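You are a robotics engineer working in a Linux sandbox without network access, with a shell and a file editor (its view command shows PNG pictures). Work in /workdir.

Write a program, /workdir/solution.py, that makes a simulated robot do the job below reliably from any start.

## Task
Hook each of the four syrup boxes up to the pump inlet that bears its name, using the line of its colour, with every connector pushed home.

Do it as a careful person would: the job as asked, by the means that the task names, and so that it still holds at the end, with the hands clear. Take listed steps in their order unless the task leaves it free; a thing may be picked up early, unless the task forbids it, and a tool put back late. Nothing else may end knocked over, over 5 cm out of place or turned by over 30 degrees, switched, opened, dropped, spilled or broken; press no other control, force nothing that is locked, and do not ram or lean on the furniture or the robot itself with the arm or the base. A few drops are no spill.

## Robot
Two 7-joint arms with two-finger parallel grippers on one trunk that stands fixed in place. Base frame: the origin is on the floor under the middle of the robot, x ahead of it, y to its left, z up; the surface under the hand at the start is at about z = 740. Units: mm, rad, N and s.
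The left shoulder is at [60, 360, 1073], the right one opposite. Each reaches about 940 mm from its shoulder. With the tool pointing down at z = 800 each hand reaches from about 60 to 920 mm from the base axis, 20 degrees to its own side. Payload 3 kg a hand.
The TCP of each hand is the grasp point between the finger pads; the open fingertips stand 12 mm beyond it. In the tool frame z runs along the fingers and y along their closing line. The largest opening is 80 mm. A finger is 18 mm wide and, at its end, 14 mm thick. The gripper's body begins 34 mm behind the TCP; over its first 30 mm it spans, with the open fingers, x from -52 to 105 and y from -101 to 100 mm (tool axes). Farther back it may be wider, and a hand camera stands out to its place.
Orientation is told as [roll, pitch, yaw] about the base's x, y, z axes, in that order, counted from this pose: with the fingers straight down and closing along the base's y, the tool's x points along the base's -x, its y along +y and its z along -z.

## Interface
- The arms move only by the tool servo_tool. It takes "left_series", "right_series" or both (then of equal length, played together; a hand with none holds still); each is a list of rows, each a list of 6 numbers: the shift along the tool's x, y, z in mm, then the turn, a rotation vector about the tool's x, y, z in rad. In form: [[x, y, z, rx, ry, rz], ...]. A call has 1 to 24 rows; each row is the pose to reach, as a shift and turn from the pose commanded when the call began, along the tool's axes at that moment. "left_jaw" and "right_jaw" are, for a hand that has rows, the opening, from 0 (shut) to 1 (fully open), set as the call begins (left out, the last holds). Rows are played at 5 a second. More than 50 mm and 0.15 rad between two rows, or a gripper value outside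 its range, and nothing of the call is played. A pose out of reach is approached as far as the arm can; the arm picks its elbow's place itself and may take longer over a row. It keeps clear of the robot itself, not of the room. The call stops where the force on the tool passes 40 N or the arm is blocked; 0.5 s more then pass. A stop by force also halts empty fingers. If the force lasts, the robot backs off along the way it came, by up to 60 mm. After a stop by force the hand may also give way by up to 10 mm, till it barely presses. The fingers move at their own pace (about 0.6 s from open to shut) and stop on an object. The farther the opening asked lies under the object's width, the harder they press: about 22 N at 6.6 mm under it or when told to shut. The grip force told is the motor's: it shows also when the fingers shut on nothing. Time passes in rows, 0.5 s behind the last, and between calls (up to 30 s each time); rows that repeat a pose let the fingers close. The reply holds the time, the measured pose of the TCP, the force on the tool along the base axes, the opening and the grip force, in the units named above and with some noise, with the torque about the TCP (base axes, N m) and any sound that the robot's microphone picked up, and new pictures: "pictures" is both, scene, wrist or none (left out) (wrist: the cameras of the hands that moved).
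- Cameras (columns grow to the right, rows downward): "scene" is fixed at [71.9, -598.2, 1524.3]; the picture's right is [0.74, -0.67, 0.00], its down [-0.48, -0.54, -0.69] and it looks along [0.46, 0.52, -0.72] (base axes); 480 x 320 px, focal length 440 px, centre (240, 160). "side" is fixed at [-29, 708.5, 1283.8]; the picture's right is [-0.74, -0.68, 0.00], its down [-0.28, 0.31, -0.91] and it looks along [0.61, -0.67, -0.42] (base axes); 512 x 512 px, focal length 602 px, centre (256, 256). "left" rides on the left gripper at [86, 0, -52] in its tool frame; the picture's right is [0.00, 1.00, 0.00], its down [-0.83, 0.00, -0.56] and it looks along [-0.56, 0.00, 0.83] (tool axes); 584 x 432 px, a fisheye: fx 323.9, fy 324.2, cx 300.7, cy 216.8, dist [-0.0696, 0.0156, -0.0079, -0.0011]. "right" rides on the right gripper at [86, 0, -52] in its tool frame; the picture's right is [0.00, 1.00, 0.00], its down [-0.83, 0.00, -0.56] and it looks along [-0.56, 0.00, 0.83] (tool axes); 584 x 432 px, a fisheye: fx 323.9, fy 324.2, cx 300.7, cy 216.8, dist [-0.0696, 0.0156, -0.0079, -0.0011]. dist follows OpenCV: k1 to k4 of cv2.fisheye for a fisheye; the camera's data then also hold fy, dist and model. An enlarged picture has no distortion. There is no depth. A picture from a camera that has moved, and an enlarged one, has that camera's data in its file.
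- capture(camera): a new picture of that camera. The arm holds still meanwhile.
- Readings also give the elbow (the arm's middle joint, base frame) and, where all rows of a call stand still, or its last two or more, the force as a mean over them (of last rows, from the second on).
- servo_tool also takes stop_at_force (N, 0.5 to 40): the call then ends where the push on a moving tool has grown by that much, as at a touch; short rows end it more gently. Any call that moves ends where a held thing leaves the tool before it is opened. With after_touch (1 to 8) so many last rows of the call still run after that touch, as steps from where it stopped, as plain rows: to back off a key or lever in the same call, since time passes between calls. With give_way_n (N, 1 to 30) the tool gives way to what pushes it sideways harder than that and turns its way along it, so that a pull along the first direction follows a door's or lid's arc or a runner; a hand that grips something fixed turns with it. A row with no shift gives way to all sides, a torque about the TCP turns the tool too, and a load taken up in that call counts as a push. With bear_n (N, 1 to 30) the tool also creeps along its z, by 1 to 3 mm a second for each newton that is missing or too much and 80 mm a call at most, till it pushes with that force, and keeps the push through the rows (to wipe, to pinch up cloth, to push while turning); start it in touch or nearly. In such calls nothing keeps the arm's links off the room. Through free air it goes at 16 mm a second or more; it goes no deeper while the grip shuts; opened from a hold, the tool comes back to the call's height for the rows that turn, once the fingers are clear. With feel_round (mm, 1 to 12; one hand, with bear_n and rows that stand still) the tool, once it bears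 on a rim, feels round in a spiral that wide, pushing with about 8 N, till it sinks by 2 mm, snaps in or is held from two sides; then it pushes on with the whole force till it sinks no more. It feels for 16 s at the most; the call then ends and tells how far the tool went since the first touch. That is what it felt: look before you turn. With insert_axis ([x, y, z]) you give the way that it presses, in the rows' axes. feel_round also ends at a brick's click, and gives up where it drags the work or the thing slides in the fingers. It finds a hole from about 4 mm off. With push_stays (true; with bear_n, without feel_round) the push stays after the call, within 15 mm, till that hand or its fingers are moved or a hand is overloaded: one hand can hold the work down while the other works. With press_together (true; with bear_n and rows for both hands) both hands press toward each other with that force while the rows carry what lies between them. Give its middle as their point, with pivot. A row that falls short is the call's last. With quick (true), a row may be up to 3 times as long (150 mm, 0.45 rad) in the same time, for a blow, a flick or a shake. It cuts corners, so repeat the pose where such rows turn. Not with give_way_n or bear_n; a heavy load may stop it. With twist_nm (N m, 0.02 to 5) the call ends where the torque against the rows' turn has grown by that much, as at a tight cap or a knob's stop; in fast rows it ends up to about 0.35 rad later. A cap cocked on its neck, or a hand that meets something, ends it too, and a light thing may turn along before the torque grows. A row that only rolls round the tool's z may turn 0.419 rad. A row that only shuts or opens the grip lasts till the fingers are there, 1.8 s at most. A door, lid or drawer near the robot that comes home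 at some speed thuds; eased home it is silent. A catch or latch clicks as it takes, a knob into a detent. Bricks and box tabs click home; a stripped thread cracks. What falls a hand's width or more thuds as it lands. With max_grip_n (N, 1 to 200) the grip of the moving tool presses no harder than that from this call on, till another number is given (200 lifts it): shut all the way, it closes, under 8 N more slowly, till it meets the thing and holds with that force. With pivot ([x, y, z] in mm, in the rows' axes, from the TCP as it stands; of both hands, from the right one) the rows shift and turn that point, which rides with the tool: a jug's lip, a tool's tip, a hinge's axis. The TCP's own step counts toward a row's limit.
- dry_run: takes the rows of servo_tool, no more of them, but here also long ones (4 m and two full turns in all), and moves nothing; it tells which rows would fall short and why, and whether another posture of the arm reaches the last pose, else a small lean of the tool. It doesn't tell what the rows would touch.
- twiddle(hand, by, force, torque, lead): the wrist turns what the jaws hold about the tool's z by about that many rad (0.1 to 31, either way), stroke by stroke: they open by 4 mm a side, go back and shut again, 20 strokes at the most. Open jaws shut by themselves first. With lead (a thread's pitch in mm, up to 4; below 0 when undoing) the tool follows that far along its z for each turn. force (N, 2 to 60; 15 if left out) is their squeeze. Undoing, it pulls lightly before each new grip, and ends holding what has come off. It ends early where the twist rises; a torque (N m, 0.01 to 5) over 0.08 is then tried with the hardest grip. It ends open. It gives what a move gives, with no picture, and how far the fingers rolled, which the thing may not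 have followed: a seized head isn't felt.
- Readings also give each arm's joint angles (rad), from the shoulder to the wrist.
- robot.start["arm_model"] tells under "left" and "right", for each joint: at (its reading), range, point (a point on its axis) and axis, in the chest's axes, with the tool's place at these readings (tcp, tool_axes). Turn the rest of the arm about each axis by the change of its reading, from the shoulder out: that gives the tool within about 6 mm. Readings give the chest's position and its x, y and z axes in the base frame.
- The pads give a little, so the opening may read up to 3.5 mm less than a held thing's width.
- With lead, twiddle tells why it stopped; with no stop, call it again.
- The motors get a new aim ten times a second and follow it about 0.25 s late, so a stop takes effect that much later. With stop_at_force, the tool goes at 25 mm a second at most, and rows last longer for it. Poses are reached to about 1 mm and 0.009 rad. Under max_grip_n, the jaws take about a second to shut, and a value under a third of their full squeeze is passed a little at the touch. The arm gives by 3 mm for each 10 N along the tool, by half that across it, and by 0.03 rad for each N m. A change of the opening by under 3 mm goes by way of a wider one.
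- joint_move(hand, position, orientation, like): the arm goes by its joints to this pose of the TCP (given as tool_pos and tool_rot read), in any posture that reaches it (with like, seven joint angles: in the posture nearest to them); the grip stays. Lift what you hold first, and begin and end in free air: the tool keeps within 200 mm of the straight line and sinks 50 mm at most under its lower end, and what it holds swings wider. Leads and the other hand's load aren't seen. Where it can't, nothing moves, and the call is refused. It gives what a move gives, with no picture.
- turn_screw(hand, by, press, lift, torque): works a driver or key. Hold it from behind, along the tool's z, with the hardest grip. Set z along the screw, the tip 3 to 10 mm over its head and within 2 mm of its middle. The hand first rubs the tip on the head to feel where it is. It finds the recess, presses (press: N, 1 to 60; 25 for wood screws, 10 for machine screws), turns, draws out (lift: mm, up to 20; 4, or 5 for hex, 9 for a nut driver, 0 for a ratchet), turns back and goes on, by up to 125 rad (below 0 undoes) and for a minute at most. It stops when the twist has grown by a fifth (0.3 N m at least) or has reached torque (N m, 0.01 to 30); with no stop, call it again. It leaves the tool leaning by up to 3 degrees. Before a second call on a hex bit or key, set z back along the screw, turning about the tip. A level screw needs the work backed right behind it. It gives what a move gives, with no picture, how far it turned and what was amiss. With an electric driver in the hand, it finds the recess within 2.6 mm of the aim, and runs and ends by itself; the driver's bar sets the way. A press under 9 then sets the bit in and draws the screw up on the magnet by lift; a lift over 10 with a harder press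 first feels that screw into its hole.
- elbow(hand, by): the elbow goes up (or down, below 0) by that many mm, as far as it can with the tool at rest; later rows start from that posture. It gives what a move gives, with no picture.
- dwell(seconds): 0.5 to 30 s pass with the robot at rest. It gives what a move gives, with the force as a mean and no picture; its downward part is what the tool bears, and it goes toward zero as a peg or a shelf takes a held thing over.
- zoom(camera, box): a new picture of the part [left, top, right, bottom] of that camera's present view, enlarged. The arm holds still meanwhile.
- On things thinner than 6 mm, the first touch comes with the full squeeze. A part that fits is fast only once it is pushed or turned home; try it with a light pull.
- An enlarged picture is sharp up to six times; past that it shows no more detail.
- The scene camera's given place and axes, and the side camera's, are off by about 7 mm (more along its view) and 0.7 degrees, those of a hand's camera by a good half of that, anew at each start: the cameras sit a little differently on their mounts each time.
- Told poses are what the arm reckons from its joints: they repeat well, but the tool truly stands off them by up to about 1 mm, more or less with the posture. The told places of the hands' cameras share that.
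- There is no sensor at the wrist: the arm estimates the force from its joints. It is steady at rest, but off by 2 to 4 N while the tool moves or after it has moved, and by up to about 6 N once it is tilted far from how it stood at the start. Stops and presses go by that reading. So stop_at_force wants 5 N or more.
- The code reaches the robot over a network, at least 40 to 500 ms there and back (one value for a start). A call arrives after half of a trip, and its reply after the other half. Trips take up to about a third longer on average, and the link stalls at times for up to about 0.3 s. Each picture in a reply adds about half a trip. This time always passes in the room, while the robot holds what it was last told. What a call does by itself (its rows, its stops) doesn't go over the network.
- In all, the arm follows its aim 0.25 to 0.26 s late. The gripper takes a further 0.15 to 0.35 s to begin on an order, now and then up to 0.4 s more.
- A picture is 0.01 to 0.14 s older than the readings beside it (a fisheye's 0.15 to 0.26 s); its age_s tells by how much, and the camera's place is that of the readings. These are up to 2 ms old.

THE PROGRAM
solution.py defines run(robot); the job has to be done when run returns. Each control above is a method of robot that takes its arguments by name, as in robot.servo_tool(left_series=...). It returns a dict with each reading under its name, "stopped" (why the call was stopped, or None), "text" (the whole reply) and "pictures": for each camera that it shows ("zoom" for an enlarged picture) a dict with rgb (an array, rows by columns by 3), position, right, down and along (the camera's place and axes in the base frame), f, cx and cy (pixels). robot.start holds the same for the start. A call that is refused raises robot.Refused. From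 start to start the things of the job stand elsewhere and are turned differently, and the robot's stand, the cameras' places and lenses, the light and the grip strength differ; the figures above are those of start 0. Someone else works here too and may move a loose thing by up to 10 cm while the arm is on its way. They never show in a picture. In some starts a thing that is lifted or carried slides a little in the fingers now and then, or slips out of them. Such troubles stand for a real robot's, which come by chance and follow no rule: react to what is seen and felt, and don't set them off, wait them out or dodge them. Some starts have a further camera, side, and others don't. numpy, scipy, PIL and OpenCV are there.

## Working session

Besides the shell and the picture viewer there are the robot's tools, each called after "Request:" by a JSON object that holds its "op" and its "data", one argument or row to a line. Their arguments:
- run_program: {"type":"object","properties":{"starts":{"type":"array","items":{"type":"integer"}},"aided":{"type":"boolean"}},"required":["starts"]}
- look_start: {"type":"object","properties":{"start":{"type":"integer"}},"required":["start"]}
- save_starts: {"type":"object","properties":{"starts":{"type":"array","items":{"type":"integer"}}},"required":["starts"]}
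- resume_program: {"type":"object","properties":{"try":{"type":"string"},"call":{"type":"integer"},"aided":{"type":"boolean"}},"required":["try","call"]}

Start 0 reads:
time: 0.0
left_tool_pos: [621.0, 291.9, 1097.2]
left_tool_rot: [0.0, 0.0, 0.0]
left_contact_force: [0.0, 0.0, 0.0]
left_torque: [0.0, 0.0, 0.0]
left_grip_width: 79.9
left_grasp_force: 0.1
left_joint angles: [0.054, 0.033, 0.068, 1.958, -0.002, 1.15, 0.124]
left_elbow: [151.9, 349.1, 1386.1]
right_tool_pos: [504.5, -179.6, 1098.9]
right_tool_rot: [0.0, 0.0, 0.0]
right_contact_force: [0.0, 0.0, 0.0]
right_torque: [0.0, 0.0, 0.0]
right_grip_width: 79.9
right_grasp_force: 0.0
right_joint angles: [0.255, -0.227, 0.124, 2.248, 0.031, 1.119, 0.361]
right_elbow: [65.9, -348.1, 1399.0]
chest position: [-0.0, 0.2, 1072.9]
chest axes: [[1.0, 0.0004, 0.0], [-0.0004, 1.0, 0.0], [0.0, 0.0, 1.0]]
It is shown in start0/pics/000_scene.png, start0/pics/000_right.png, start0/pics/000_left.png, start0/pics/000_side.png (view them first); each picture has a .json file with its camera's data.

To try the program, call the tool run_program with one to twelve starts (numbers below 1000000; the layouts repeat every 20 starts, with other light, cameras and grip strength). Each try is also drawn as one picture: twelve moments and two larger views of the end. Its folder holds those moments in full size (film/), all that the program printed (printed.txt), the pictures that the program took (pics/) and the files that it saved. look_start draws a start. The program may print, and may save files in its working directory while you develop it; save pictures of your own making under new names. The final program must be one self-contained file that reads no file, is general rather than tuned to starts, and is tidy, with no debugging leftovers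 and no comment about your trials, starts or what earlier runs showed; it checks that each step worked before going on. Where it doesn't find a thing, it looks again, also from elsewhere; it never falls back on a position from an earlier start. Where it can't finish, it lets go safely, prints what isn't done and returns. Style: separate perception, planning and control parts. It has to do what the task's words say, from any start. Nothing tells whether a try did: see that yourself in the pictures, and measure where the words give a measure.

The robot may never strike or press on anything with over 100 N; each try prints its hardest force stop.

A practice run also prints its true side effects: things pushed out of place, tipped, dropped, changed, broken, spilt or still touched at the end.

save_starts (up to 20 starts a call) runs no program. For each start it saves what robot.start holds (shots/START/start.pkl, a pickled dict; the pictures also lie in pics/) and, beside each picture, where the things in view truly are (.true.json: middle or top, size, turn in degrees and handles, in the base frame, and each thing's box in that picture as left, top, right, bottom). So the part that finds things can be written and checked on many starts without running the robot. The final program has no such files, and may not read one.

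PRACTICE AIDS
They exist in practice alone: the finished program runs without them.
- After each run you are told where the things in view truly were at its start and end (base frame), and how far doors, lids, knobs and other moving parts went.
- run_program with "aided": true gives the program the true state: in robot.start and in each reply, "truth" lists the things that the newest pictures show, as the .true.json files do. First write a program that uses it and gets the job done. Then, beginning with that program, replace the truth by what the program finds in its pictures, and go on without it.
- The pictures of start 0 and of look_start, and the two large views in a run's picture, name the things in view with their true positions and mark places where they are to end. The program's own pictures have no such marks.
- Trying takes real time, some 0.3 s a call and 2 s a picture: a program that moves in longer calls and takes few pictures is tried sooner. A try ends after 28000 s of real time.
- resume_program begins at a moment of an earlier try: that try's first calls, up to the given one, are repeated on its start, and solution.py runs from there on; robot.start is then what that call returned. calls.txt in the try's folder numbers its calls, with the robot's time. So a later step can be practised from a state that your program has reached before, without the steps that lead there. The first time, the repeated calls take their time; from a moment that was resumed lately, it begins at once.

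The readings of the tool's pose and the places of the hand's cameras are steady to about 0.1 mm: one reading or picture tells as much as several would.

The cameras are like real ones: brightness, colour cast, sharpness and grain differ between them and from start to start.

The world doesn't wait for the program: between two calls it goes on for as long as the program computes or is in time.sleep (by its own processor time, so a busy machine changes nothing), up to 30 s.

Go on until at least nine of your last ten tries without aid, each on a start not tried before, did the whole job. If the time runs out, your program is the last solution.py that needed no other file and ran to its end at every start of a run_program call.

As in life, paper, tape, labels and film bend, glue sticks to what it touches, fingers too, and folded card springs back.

```bash
cd /workdir; ls -laR . | head -50; nproc; free -g; python3 -c "import numpy, scipy, cv2, PIL; print(numpy.__version__, scipy.__version__, cv2.__version__, PIL.__version__)"; python3 --version
```

```text
.:
total 16
drwxr-xr-x  4 agent agent 4096 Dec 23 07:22 .
drwxr-xr-x 22 root  root  4096 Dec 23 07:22 ..
drwxr-xr-x  2 agent agent 4096 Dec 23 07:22 pics
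drwxr-xr-x  3 agent agent 4096 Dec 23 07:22 start0

./pics:
total 8
drwxr-xr-x 2 agent agent 4096 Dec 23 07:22 .
drwxr-xr-x 4 agent agent 4096 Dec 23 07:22 ..

./start0:
total 12
drwxr-xr-x 3 agent agent 4096 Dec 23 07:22 .
drwxr-xr-x 4 agent agent 4096 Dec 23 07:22 ..
drwxr-xr-x 2 agent agent 4096 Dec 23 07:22 pics

./start0/pics:
total 1280
drwxr-xr-x 2 agent agent   4096 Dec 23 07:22 .
drwxr-xr-x 3 agent agent   4096 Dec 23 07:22 ..
-rw-r--r-- 1 agent agent    272 Jan  1  1970 000_left.json
-rw-r--r-- 1 agent agent 305868 Jan  1  1970 000_left.png
-rw-r--r-- 1 agent agent    269 Jan  1  1970 000_right.json
-rw-r--r-- 1 agent agent 343322 Jan  1  1970 000_right.png
-rw-r--r-- 1 agent agent    194 Jan  1  1970 000_scene.json
-rw-r--r-- 1 agent agent 227523 Jan  1  1970 000_scene.png
-rw-r--r-- 1 agent agent    197 Jan  1  1970 000_side.json
-rw-r--r-- 1 agent agent 402233 Jan  1  1970 000_side.png
2
               total        used        free      shared  buff/cache   available
Mem:               3           0           3           0           0           3
Swap:              0           0           0
2.3.5 1.16.1 4.12.0 12.3.0
Python 3.13.15
```

View /workdir/start0/pics/000_scene.png

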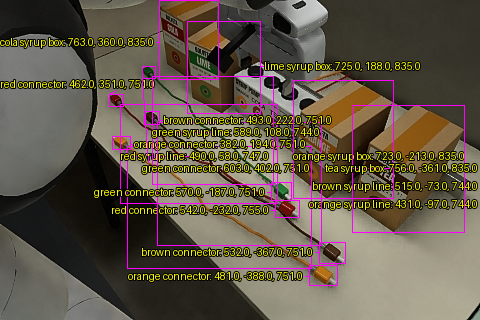

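View /workdir/start0/pics/000_right.png

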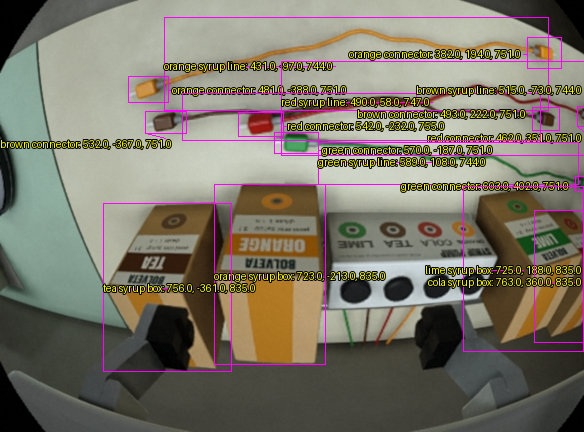

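View /workdir/start0/pics/000_left.png

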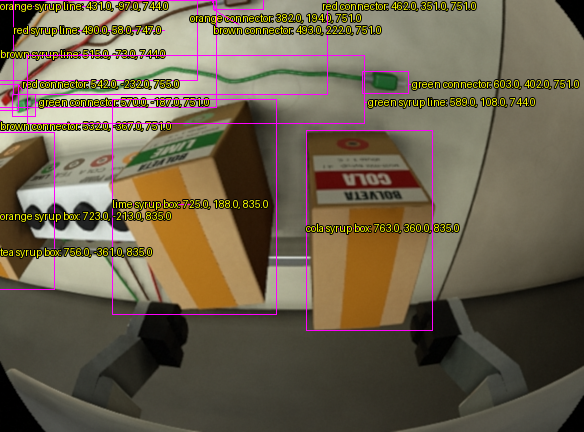

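View /workdir/start0/pics/000_side.png

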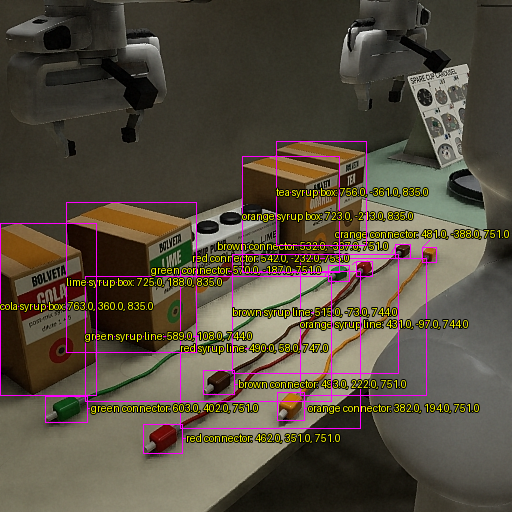

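Request:
{"op": "save_starts", "data": {
  "starts": [0,1,2,3,4,5,6,7,8,9,10,11,12,13,14,15,16,17,18,19]
}}

```text
shots/0: start.pkl, pics/000_scene.true.json, pics/000_right.true.json, pics/000_left.true.json, pics/000_side.true.json
shots/1: start.pkl, pics/000_scene.true.json, pics/000_right.true.json, pics/000_left.true.json, pics/000_side.true.json
shots/2: start.pkl, pics/000_scene.true.json, pics/000_right.true.json, pics/000_left.true.json, pics/000_side.true.json
shots/3: start.pkl, pics/000_scene.true.json, pics/000_right.true.json, pics/000_left.true.json, pics/000_side.true.json
shots/4: start.pkl, pics/000_scene.true.json, pics/000_right.true.json, pics/000_left.true.json, pics/000_side.true.json
shots/5: start.pkl, pics/000_scene.true.json, pics/000_right.true.json, pics/000_left.true.json, pics/000_side.true.json
shots/6: start.pkl, pics/000_scene.true.json, pics/000_right.true.json, pics/000_left.true.json, pics/000_side.true.json
shots/7: start.pkl, pics/000_scene.true.json, pics/000_right.true.json, pics/000_left.true.json, pics/000_side.true.json
shots/8: start.pkl, pics/000_scene.true.json, pics/000_right.true.json, pics/000_left.true.json, pics/000_side.true.json
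shots/9: start.pkl, pics/000_scene.true.json, pics/000_right.true.json, pics/000_left.true.json, pics/000_side.true.json
shots/10: start.pkl, pics/000_scene.true.json, pics/000_right.true.json, pics/000_left.true.json, pics/000_side.true.json
shots/11: start.pkl, pics/000_scene.true.json, pics/000_right.true.json, pics/000_left.true.json, pics/000_side.true.json
shots/12: start.pkl, pics/000_scene.true.json, pics/000_right.true.json, pics/000_left.true.json, pics/000_side.true.json
shots/13: start.pkl, pics/000_scene.true.json, pics/000_right.true.json, pics/000_left.true.json, pics/000_side.true.json
shots/14: start.pkl, pics/000_scene.true.json, pics/000_right.true.json, pics/000_left.true.json, pics/000_side.true.json
shots/15: start.pkl, pics/000_scene.true.json, pics/000_right.true.json, pics/000_left.true.json, pics/000_side.true.json
shots/16: start.pkl, pics/000_scene.true.json, pics/000_right.true.json, pics/000_left.true.json, pics/000_side.true.json
shots/17: start.pkl, pics/000_scene.true.json, pics/000_right.true.json, pics/000_left.true.json, pics/000_side.true.json
shots/18: start.pkl, pics/000_scene.true.json, pics/000_right.true.json, pics/000_left.true.json, pics/000_side.true.json
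shots/19: start.pkl, pics/000_scene.true.json, pics/000_right.true.json, pics/000_left.true.json, pics/000_side.true.json
```

```bash
cd /workdir; cat start0/pics/*.json; ls -R shots | head -40
```

```text
{"position": [533.5, 292.3, 1149.4], "right": [-0.0025, 1.0, -0.0008], "down": [0.8269, 0.0025, 0.5623], "along": [0.5623, 0.0007, -0.8269], "f": 323.9, "cx": 300.7, "cy": 216.8, "fy": 324.2, "dist": [-0.0696, 0.0156, -0.0079, -0.0011], "model": "fisheye", "age_s": 0.196}{"position": [418.5, -179.2, 1150.9], "right": [-0.002, 1.0, -0.0011], "down": [0.8264, 0.0023, 0.563], "along": [0.563, 0.0002, -0.8264], "f": 323.9, "cx": 300.7, "cy": 216.8, "fy": 324.2, "dist": [-0.0696, 0.0156, -0.0079, -0.0011], "model": "fisheye", "age_s": 0.24}{"position": [71.9, -598.2, 1524.3], "right": [0.7433, -0.6689, 0.0], "down": [-0.4823, -0.5359, -0.693], "along": [0.4635, 0.5151, -0.721], "f": 439.6, "cx": 240.0, "cy": 160.0, "age_s": 0.081}{"position": [-29.0, 708.5, 1283.8], "right": [-0.7366, -0.6763, 0.0], "down": [-0.2827, 0.3079, -0.9085], "along": [0.6144, -0.6692, -0.4179], "f": 601.6, "cx": 256.0, "cy": 256.0, "age_s": 0.096}shots:
0
1
10
11
12
13
14
15
16
17
18
19
2
3
4
5
6
7
8
9

shots/0:
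pics
start.pkl

shots/0/pics:
000_left.json
000_left.png
000_left.true.json
000_right.json
000_right.png
000_right.true.json
000_scene.json
000_scene.png
000_scene.true.json
000_side.json
000_side.png
000_side.true.json
```

```bash
cd /workdir; cat shots/0/pics/000_right.true.json; echo; python3 -c "
import pickle
d=pickle.load(open('shots/0/start.pkl','rb'))
for k,v in d.items():
    if k=='pictures':
        for c,p in v.items(): print(c,{a:(b if a!='rgb' else b.shape) for a,b in p.items()})
    else: print(k,v)
"
```

```text
{"time_s": 0.0, "things": [{"name": "orange syrup line", "centre": [431.0, -97.0, 744.0], "corners": [[387.0, 167.0, 751.0], [477.0, -361.0, 751.0], [477.0, -361.0, 751.0], [387.0, 167.0, 751.0]], "top_z": 751.0, "box": [164, 17, 548, 110]}, {"name": "orange connector", "centre": [382.0, 194.0, 751.0], "size": [22.0, 22.0, 58.0], "yaw": 10.0, "tilt": 90, "foot_top_z": [740.0, 762.0], "box": [527, 37, 561, 68]}, {"name": "orange connector", "centre": [481.0, -388.0, 751.0], "size": [22.0, 22.0, 58.0], "yaw": -171.0, "tilt": 90, "foot_top_z": [740.0, 762.0], "box": [128, 76, 168, 102]}, {"name": "red syrup line", "centre": [490.0, 58.0, 747.0], "corners": [[462.0, 324.0, 751.0], [537.0, -206.0, 756.0], [537.0, -206.0, 756.0], [462.0, 324.0, 751.0]], "top_z": 757.0, "box": [281, 61, 588, 155]}, {"name": "red connector", "centre": [462.0, 351.0, 751.0], "size": [22.0, 22.0, 58.0], "yaw": 1.0, "tilt": 90, "foot_top_z": [740.0, 762.0], "box": [577, 106, 597, 126]}, {"name": "red connector", "centre": [542.0, -232.0, 755.0], "size": [22.0, 22.0, 58.0], "yaw": -169.0, "tilt": 87, "foot_top_z": [739.0, 771.0], "box": [238, 112, 283, 136]}, {"name": "brown syrup line", "centre": [515.0, -73.0, 744.0], "corners": [[495.0, 195.0, 751.0], [530.0, -340.0, 751.0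], [530.0, -340.0, 751.0], [495.0, 195.0, 751.0]], "top_z": 751.0, "box": [182, 93, 540, 140]}, {"name": "brown connector", "centre": [493.0, 222.0, 751.0], "size": [22.0, 22.0, 58.0], "yaw": 4.0, "tilt": 90, "foot_top_z": [740.0, 762.0], "box": [532, 107, 559, 130]}, {"name": "brown connector", "centre": [532.0, -367.0, 751.0], "size": [22.0, 22.0, 58.0], "yaw": -176.0, "tilt": 90, "foot_top_z": [740.0, 762.0], "box": [145, 111, 186, 133]}, {"name": "green syrup line", "centre": [589.0, 108.0, 744.0], "corners": [[572.0, -160.0, 751.0], [572.0, -160.0, 751.0], [602.0, 375.0, 751.0], [602.0, 375.0, 751.0]], "top_z": 751.0, "box": [318, 142, 578, 184]}, {"name": "green connector", "centre": [603.0, 402.0, 751.0], "size": [22.0, 22.0, 58.0], "yaw": -3.0, "tilt": 90, "foot_top_z": [740.0, 762.0], "box": [575, 176, 591, 191]}, {"name": "green connector", "centre": [570.0, -187.0, 751.0], "size": [22.0, 22.0, 58.0], "yaw": 177.0, "tilt": 90, "foot_top_z": [740.0, 762.0], "box": [274, 132, 318, 153]}, {"name": "lime syrup box", "centre": [725.0, 188.0, 835.0], "size": [110.0, 170.0, 190.0], "yaw": -80.0, "tilt": 0, "foot_top_z": [740.0, 930.0], "box": [463, 186, 583, 351]}, {"name": "cola syrup box", "centre": [763.0, 360.0, 835.0], "size": [110.0, 170.0, 190.0], "yaw": -88.0, "tilt": 0, "foot_top_z": [740.0, 930.0], "box": [534, 210, 619, 342]}, {"name": "orange syrup box", "centre": [723.0, -213.0, 835.0], "size": [110.0, 170.0, 190.0], "yaw": -91.0, "tilt": 0, "foot_top_z": [740.0, 930.0], "box": [214, 184, 325, 364]}, {"name": "tea syrup box", "centre": [756.0, -361.0, 835.0], "size": [110.0, 170.0, 190.0], "yaw": -88.0, "tilt": 0, "foot_top_z": [740.0, 930.0], "box": [103, 203, 231, 371]}]}
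stopped None
text time: 0.0
left_tool_pos: [621.0, 291.9, 1097.2]
left_tool_rot: [0.0, 0.0, 0.0]
left_contact_force: [0.0, 0.0, 0.0]
left_torque: [0.0, 0.0, 0.0]
left_grip_width: 79.9
left_grasp_force: 0.1
left_joint angles: [0.054, 0.033, 0.068, 1.958, -0.002, 1.15, 0.124]
left_elbow: [151.9, 349.1, 1386.1]
right_tool_pos: [504.5, -179.6, 1098.9]
right_tool_rot: [0.0, 0.0, 0.0]
right_contact_force: [0.0, 0.0, 0.0]
right_torque: [0.0, 0.0, 0.0]
right_grip_width: 79.9
right_grasp_force: 0.0
right_joint angles: [0.255, -0.227, 0.124, 2.248, 0.031, 1.119, 0.361]
right_elbow: [65.9, -348.1, 1399.0]
chest position: [-0.0, 0.2, 1072.9]
chest axes: [[1.0, 0.0004, 0.0], [-0.0004, 1.0, 0.0], [0.0, 0.0, 1.0]]
time 0.0
left_tool_pos [621.0, 291.9, 1097.2]
left_tool_rot [0.0, 0.0, 0.0]
left_contact_force [0.0, 0.0, 0.0]
left_torque [0.0, 0.0, 0.0]
left_grip_width 79.9
left_grasp_force 0.1
left_joint angles [0.054, 0.033, 0.068, 1.958, -0.002, 1.15, 0.124]
left_elbow [151.9, 349.1, 1386.1]
right_tool_pos [504.5, -179.6, 1098.9]
right_tool_rot [0.0, 0.0, 0.0]
right_contact_force [0.0, 0.0, 0.0]
right_torque [0.0, 0.0, 0.0]
right_grip_width 79.9
right_grasp_force 0.0
right_joint angles [0.255, -0.227, 0.124, 2.248, 0.031, 1.119, 0.361]
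right_elbow [65.9, -348.1, 1399.0]
chest position [-0.0, 0.2, 1072.9]
chest axes [[1.0, 0.0004, 0.0], [-0.0004, 1.0, 0.0], [0.0, 0.0, 1.0]]
scene {'position': array([  71.9, -598.2, 1524.3]), 'right': array([ 0.7433, -0.6689,  0.    ]), 'down': array([-0.4823, -0.5359, -0.693 ]), 'along': array([ 0.4635,  0.5151, -0.721 ]), 'f': 439.6, 'cx': 240.0, 'cy': 160.0, 'age_s': 0.081, 'rgb': (320, 480, 3)}
right {'position': array([ 418.5, -179.2, 1150.9]), 'right': array([-0.002 ,  1.    , -0.0011]), 'down': array([0.8264, 0.0023, 0.563 ]), 'along': array([ 5.630e-01,  2.000e-04, -8.264e-01]), 'f': 323.9, 'cx': 300.7, 'cy': 216.8, 'fy': 324.2, 'dist': array([-0.0696,  0.0156, -0.0079, -0.0011]), 'model': 'fisheye', 'age_s': 0.24, 'rgb': (432, 584, 3)}
left {'position': array([ 533.5,  292.3, 1149.4]), 'right': array([-2.5e-03,  1.0e+00, -8.0e-04]), 'down': array([0.8269, 0.0025, 0.5623]), 'along': array([ 5.623e-01,  7.000e-04, -8.269e-01]), 'f': 323.9, 'cx': 300.7, 'cy': 216.8, 'fy': 324.2, 'dist': array([-0.0696,  0.0156, -0.0079, -0.0011]), 'model': 'fisheye', 'age_s': 0.196, 'rgb': (432, 584, 3)}
side {'position': array([ -29. ,  708.5, 1283.8]), 'right': array([-0.7366, -0.6763,  0.    ]), 'down': array([-0.2827,  0.3079, -0.9085]), 'along': array([ 0.6144, -0.6692, -0.4179]), 'f': 601.6, 'cx': 256.0, 'cy': 256.0, 'age_s': 0.096, 'rgb': (512, 512, 3)}
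arm_model {'left': {'at': [0.05445, 0.03351, 0.06772, 1.95878, -0.00244, 1.14965, 0.12357], 'range': [[-2.86234, 2.86234], [-1.72788, 1.72788], [-2.86234, 2.86234], [0.10472, 3.03687], [-2.86234, 2.86234], [-0.57596, 3.12414], [-3.64774, 2.07694]], 'point': [[60.0, 360.0, 0.0], [60.0, 360.0, 0.0], [70.6, 359.4, 315.8], [152.4, 349.4, 313.1], [533.7, 302.4, 231.2], [533.7, 302.4, 231.2], [621.0, 291.6, 124.2]], 'axis': [[0.0, 0.0, -1.0], [0.0544, 0.9985, 0.0], [-0.0335, 0.0018, -0.9994], [0.1219, 0.9925, -0.0023], [-0.9056, 0.1121, 0.4091], [0.1229, 0.9924, 0.0], [0.0003, -0.0001, 1.0]], 'slides': [False, False, False, False, False, False, False], 'tcp': [620.9, 291.6, 24.2], 'tool_axes': [[-1.0, -0.0004, 0.0003], [-0.0004, 1.0, 0.0001], [-0.0003, 0.0001, -1.0]]}, 'right': {'at': [0.25412, -0.22654, 0.12374, 2.24729, 0.03072, 1.11893, 0.36146], 'range': [[-2.86234, 2.86234], [-1.72788, 1.72788], [-2.86234, 2.86234], [0.10472, 3.03687], [-2.86234, 2.86234], [-0.57596, 3.12414], [-3.64774, 2.07694]], 'point': [[60.0, -360.0, 0.0], [60.0, -360.0, 0.0], [-8.7, -377.8, 307.9], [66.0, -347.9, 326.3], [422.0, -210.7, 233.0], [422.0, -210.7, 233.0], [504.3, -179.6, 126.0]], 'axis': [[0.0, 0.0, 1.0], [-0.2514, 0.9679, 0.0], [-0.2173, -0.0564, 0.9745], [-0.3659, 0.9302, -0.0277], [0.8417, 0.3181, -0.4363], [-0.3535, 0.9354, -0.0001], [0.0004, 0.0001, -1.0]], 'slides': [False, False, False, False, False, False, False], 'tcp': [504.4, -179.6, 26.0], 'tool_axes': [[-1.0, 0.0001, -0.0004], [0.0001, 1.0, 0.0001], [0.0004, 0.0001, -1.0]]}}
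```

```bash
cd /workdir; mkdir -p view; python3 -c "
from PIL import Image
im=Image.new('RGB',(584*2,432+512))
im.paste(Image.open('shots/0/pics/000_left.png'),(584,0))
im.paste(Image.open('shots/0/pics/000_right.png'),(0,0))
im.paste(Image.open('shots/0/pics/000_scene.png'),(0,432))
im.paste(Image.open('shots/0/pics/000_side.png'),(584,432))
im.resize((584*3,944*3//2),Image.LANCZOS).save('view/s0.png')
"
```

```text
(no output)
```

View /workdir/view/s0.png

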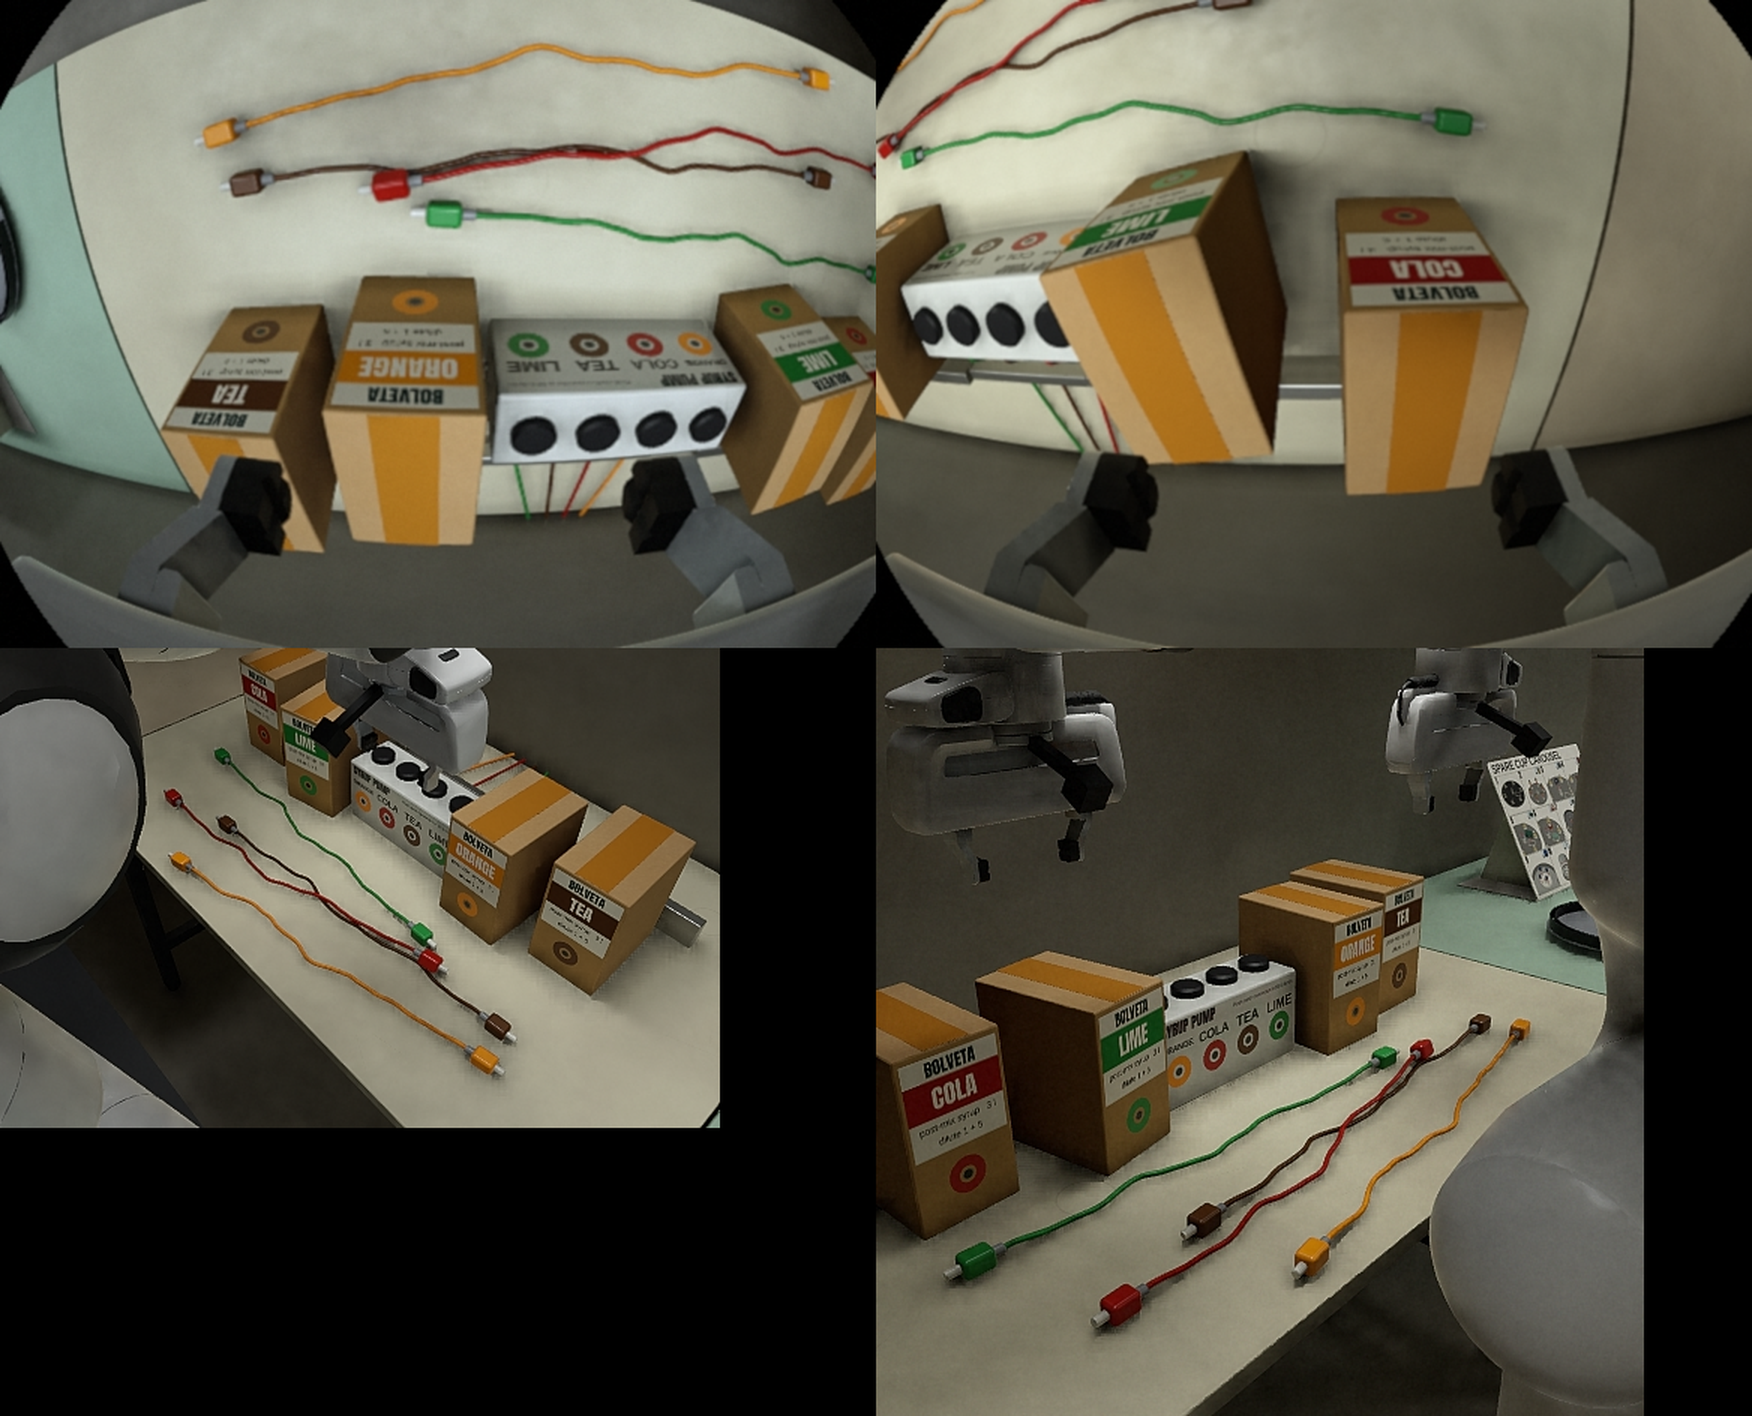

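```bash
cd /workdir; python3 -c "
from PIL import Image, ImageDraw
for k in range(2):
    im=Image.new('RGB',(480*4,320*3))
    for i in range(10):
        s=k*10+i
        a=Image.open(f'shots/{s}/pics/000_scene.png').convert('RGB'); ImageDraw.Draw(a).text((5,5),str(s),fill='yellow')
        im.paste(a,(480*(i%4),320*(i//4)))
    im.save(f'view/scenes{k}.png')
"
python3 -c "
import json,pickle,glob
for s in range(20):
    d=pickle.load(open(f'shots/{s}/start.pkl','rb'))
    T={}
    for f in glob.glob(f'shots/{s}/pics/*.true.json'):
        for t in json.load(open(f))['things']:
            T[(t['name'],tuple(t['centre']))]=t
    print('==',s,list(d['pictures']),d['left_tool_pos'],d['right_tool_pos'],d['chest position'])
    print('  ',' | '.join('%s %d,%d,%d y%d'%(k[0].split()[0],*k[1],t['yaw']) for k,t in sorted(T.items(),key=lambda kv:-kv[0][1][1]) if 'box' in k[0]))
    print('  ',' | '.join('%s %d,%d,%d y%d t%d'%(k[0][0:2],*k[1],t['yaw'],t['tilt']) for k,t in sorted(T.items()) if 'conn' in k[0]))
    o=[k for k in T if not any(w in k[0] for w in ('conn','box','line'))]
    if o: print('  ',o)
"
```

```text
== 0 ['scene', 'right', 'left', 'side'] [621.0, 291.9, 1097.2] [504.5, -179.6, 1098.9] [-0.0, 0.2, 1072.9]
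   cola 763,360,835 y-88 | lime 725,188,835 y-80 | orange 723,-213,835 y-91 | tea 756,-361,835 y-88
   br 493,222,751 y4 t90 | br 532,-367,751 y-176 t90 | gr 570,-187,751 y177 t90 | gr 603,402,751 y-3 t90 | or 382,194,751 y10 t90 | or 481,-388,751 y-171 t90 | re 462,351,751 y1 t90 | re 542,-232,755 y-169 t87
== 1 ['scene', 'right', 'left', 'side'] [476.3, 370.1, 1064.7] [558.5, -100.3, 1130.4] [0.0, 0.1, 1073.0]
   cola 600,437,835 y-91 | lime 610,291,835 y-94 | orange 585,-126,835 y-100 | tea 607,-301,835 y-114
   br 477,-338,751 y-178 t90 | br 481,253,751 y-4 t90 | gr 439,-103,751 y177 t90 | gr 468,487,751 y-3 t90 | or 241,386,751 y4 t90 | or 279,-203,751 y-176 t90 | re 332,-287,751 y180 t90 | re 333,303,751 y0 t90
== 2 ['scene', 'right', 'left', 'side'] [596.4, 140.5, 1077.0] [546.7, -376.1, 1073.3] [0.1, -0.0, 1073.0]
   cola 640,309,835 y-83 | lime 638,165,835 y-88 | orange 616,-266,835 y-103 | tea 643,-468,835 y-124
   br 431,140,751 y3 t90 | br 468,-445,751 y-178 t90 | gr 409,-399,751 y171 t90 | gr 502,180,751 y-9 t90 | or 320,-250,751 y170 t90 | or 422,331,751 y-10 t90 | re 364,199,751 y0 t90 | re 366,-391,751 y-180 t90
== 3 ['scene', 'right', 'left', 'side'] [444.0, 335.0, 1082.4] [665.9, -154.4, 1131.1] [-0.1, -0.0, 1073.0]
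   cola 699,460,835 y-84 | lime 680,295,835 y-99 | orange 680,-116,835 y-91 | tea 659,-292,835 y-97
   br 437,-246,751 y178 t90 | br 463,344,751 y-3 t90 | gr 511,-299,751 y180 t90 | gr 512,291,751 y0 t90 | or 364,302,751 y2 t90 | or 384,-288,751 y-178 t90 | re 392,473,751 y3 t90 | re 427,-116,751 y-177 t90
== 4 ['scene', 'right', 'left', 'side'] [615.2, 329.1, 1124.1] [592.6, -199.4, 1132.3] [-0.1, -0.2, 1073.1]
   cola 544,386,835 y-91 | lime 609,246,835 y-94 | orange 611,-175,835 y-86 | tea 546,-310,835 y-88
   br 361,-162,751 y151 t90 | br 396,413,751 y2 t90 | gr 362,310,751 y-31 t90 | gr 449,-218,751 y172 t90 | or 232,227,751 y-10 t90 | or 343,-339,751 y-169 t90 | re 253,347,751 y4 t90 | re 286,-232,751 y163 t90
== 5 ['scene', 'right', 'left', 'side'] [453.5, 257.6, 1130.7] [519.5, -229.6, 1083.2] [-0.0, 0.2, 1072.9]
   cola 685,424,835 y-75 | lime 660,261,835 y-82 | orange 715,-192,835 y-85 | tea 720,-332,835 y-90
   br 492,201,751 y4 t90 | br 507,-386,751 y-178 t90 | gr 564,354,751 y-8 t90 | gr 575,-234,751 y-174 t90 | or 356,-259,751 y179 t90 | or 370,331,751 y-1 t90 | re 411,-128,751 y168 t90 | re 531,448,751 y-16 t90
== 6 ['scene', 'right', 'left', 'side'] [621.8, 279.4, 1096.4] [493.8, -144.2, 1061.4] [-0.0, 0.1, 1073.0]
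   cola 694,430,835 y-62 | lime 690,230,835 y-94 | orange 690,-176,835 y-74 | tea 698,-380,835 y-122
   br 418,-254,756 y178 t94 | br 458,335,751 y-5 t90 | gr 493,-253,751 y175 t90 | gr 544,335,751 y-5 t90 | or 335,251,751 y8 t90 | or 415,-334,751 y-172 t90 | re 385,-176,754 y178 t90 | re 394,415,751 y0 t90
== 7 ['scene', 'right', 'left', 'side'] [596.0, 305.0, 1067.4] [478.6, -80.2, 1059.3] [-0.1, -0.1, 1073.1]
   cola 702,451,835 y-90 | lime 680,299,835 y-95 | orange 668,-118,835 y-94 | tea 695,-273,835 y-98
   br 448,409,751 y4 t90 | br 460,-182,751 y-180 t90 | gr 463,-298,751 y172 t90 | gr 545,286,751 y-8 t90 | or 332,304,751 y5 t90 | or 380,-284,751 y-175 t90 | re 407,388,751 y2 t90 | re 429,-202,751 y-178 t90
== 8 ['scene', 'right', 'left', 'side'] [521.6, 200.6, 1057.1] [580.2, -221.3, 1054.1] [0.1, 0.0, 1073.0]
   cola 715,355,835 y-89 | lime 679,186,835 y-90 | orange 679,-234,835 y-92 | tea 719,-379,835 y-87
   br 456,314,751 y15 t90 | br 532,-265,751 y-163 t90 | gr 560,224,751 y3 t90 | gr 593,-365,751 y-177 t90 | or 425,129,751 y21 t90 | or 451,-450,751 y177 t90 | re 372,-363,751 y177 t90 | re 403,226,751 y-3 t90
== 9 ['scene', 'right', 'left', 'side'] [606.0, 201.0, 1102.1] [498.0, -260.2, 1112.2] [0.0, -0.1, 1073.1]
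   cola 698,322,835 y-74 | lime 662,140,835 y-92 | orange 709,-288,835 y-104 | tea 720,-432,835 y-90
   br 488,230,751 y9 t90 | br 583,-353,751 y-171 t90 | gr 523,-368,751 y-146 t90 | gr 546,179,751 y8 t90 | or 343,122,751 y28 t88 | or 397,-453,751 y-179 t90 | re 369,307,751 y1 t90 | re 441,-277,751 y-172 t90
== 10 ['scene', 'right', 'left', 'side'] [550.5, 243.5, 1088.9] [571.4, -127.8, 1059.3] [0.1, 0.1, 1073.0]
   cola 596,433,835 y-72 | lime 612,254,835 y-81 | orange 597,-172,835 y-86 | tea 602,-332,835 y-84
   br 421,429,751 y5 t90 | br 472,-159,751 y-175 t90 | gr 377,372,751 y2 t90 | gr 399,-218,751 y-178 t90 | or 254,218,751 y1 t90 | or 262,-372,751 y-179 t90 | re 260,411,751 y5 t90 | re 309,-177,751 y-175 t90
== 11 ['scene', 'right', 'left', 'side'] [495.1, 275.4, 1139.8] [554.1, -229.0, 1057.1] [0.1, -0.2, 1072.9]
   cola 653,395,835 y-82 | lime 670,258,835 y-90 | orange 670,-192,835 y-90 | tea 660,-331,835 y-93
   br 440,-170,751 y174 t90 | br 502,417,751 y-6 t90 | gr 473,-338,751 y175 t90 | gr 527,249,751 y-5 t90 | or 316,286,751 y1 t90 | or 328,-304,751 y-179 t90 | re 398,-166,751 y176 t90 | re 444,422,751 y-5 t90
== 12 ['scene', 'right', 'left', 'side'] [503.9, 123.5, 1146.4] [475.1, -361.6, 1081.8] [0.0, -0.0, 1073.1]
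   cola 574,324,835 y-62 | lime 609,154,835 y-86 | orange 603,-281,835 y-98 | tea 613,-434,835 y-88
   br 377,-435,751 y178 t90 | br 407,154,755 y-5 t90 | gr 381,265,751 y8 t90 | gr 461,-320,751 y-172 t90 | or 238,155,751 y5 t90 | or 288,-433,751 y-175 t90 | re 323,-340,751 y179 t90 | re 332,250,751 y-1 t90
== 13 ['scene', 'right', 'left', 'side'] [472.0, 241.0, 1093.5] [650.8, -175.5, 1067.0] [0.1, -0.1, 1073.0]
   cola 618,386,835 y-89 | lime 599,236,835 y-90 | orange 603,-178,835 y-95 | tea 614,-323,835 y-84
   br 387,231,751 y4 t90 | br 455,-348,751 y-152 t90 | gr 346,407,751 y12 t90 | gr 462,-163,751 y-161 t90 | or 350,224,751 y4 t90 | or 390,-365,751 y-176 t90 | re 285,265,751 y1 t90 | re 299,-324,751 y-179 t90
== 14 ['scene', 'right', 'left', 'side'] [568.5, 266.0, 1091.8] [515.3, -158.1, 1130.8] [0.1, -0.1, 1073.0]
   cola 609,433,835 y-68 | lime 650,240,835 y-87 | orange 620,-172,835 y-94 | tea 669,-323,835 y-93
   br 427,239,751 y26 t90 | br 505,-324,751 y-174 t90 | gr 451,407,751 y2 t90 | gr 467,-176,751 y-175 t90 | or 296,223,751 y6 t90 | or 356,-364,751 y-174 t90 | re 318,464,751 y6 t90 | re 383,-123,751 y-174 t90
== 15 ['scene', 'right', 'left', 'side'] [558.6, 398.3, 1072.9] [552.9, -101.6, 1099.6] [0.0, -0.1, 1072.8]
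   cola 758,471,835 y-80 | lime 749,304,835 y-81 | orange 737,-140,835 y-83 | tea 757,-304,835 y-99
   br 526,349,751 y2 t90 | br 543,-241,751 y-178 t90 | gr 577,-99,751 y177 t90 | gr 613,490,751 y-3 t90 | or 373,309,751 y28 t90 | or 478,-266,751 y-173 t90 | re 422,448,751 y7 t90 | re 525,-127,751 y-166 t90
== 16 ['scene', 'right', 'left', 'side'] [626.6, 111.0, 1121.9] [608.2, -306.6, 1051.5] [-0.0, 0.1, 1073.1]
   cola 720,298,835 y-90 | lime 664,143,835 y-79 | orange 701,-268,835 y-86 | tea 698,-419,835 y-81
   br 536,346,751 y1 t90 | br 549,-244,751 y-179 t90 | gr 462,258,751 y4 t90 | gr 508,-331,751 y-175 t90 | or 380,-464,751 y179 t90 | or 394,115,751 y6 t90 | re 413,205,751 y6 t90 | re 423,-381,751 y165 t90
== 17 ['scene', 'right', 'left', 'side'] [484.8, 410.7, 1042.4] [404.7, -66.0, 1111.7] [0.1, 0.0, 1073.0]
   cola 610,475,835 y-76 | lime 584,293,837 y-102 | orange 604,-126,835 y-89 | tea 555,-275,835 y-91
   br 366,357,751 y2 t90 | br 382,-233,751 y-178 t90 | gr 483,435,751 y-9 t90 | gr 487,-151,751 y180 t90 | or 253,402,751 y3 t90 | or 280,-188,751 y-177 t90 | re 330,276,751 y1 t90 | re 342,-314,751 y-179 t90
== 18 ['scene', 'right', 'left', 'side'] [494.8, 140.8, 1072.6] [489.9, -266.5, 1126.8] [0.0, -0.1, 1073.0]
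   cola 697,312,835 y-79 | lime 671,136,835 y-98 | orange 690,-272,835 y-102 | tea 695,-427,835 y-91
   br 461,-264,751 y179 t90 | br 467,326,751 y-1 t90 | gr 497,-411,751 y178 t90 | gr 513,179,751 y-2 t90 | or 330,-280,751 y176 t90 | or 373,309,751 y-4 t90 | re 417,-407,751 y180 t90 | re 421,184,751 y0 t90
== 19 ['scene', 'right', 'left', 'side'] [586.5, 200.0, 1134.1] [454.1, -245.3, 1093.9] [-0.1, -0.2, 1073.0]
   cola 654,301,835 y-85 | lime 644,155,835 y-83 | orange 639,-267,835 y-94 | tea 662,-413,835 y-93
   br 436,-268,751 y177 t90 | br 465,322,751 y-3 t90 | gr 518,-310,751 y178 t90 | gr 537,280,751 y-2 t90 | or 276,120,751 y3 t90 | or 310,-469,751 y-177 t90 | re 335,222,751 y2 t90 | re 356,-368,751 y-178 t90
```

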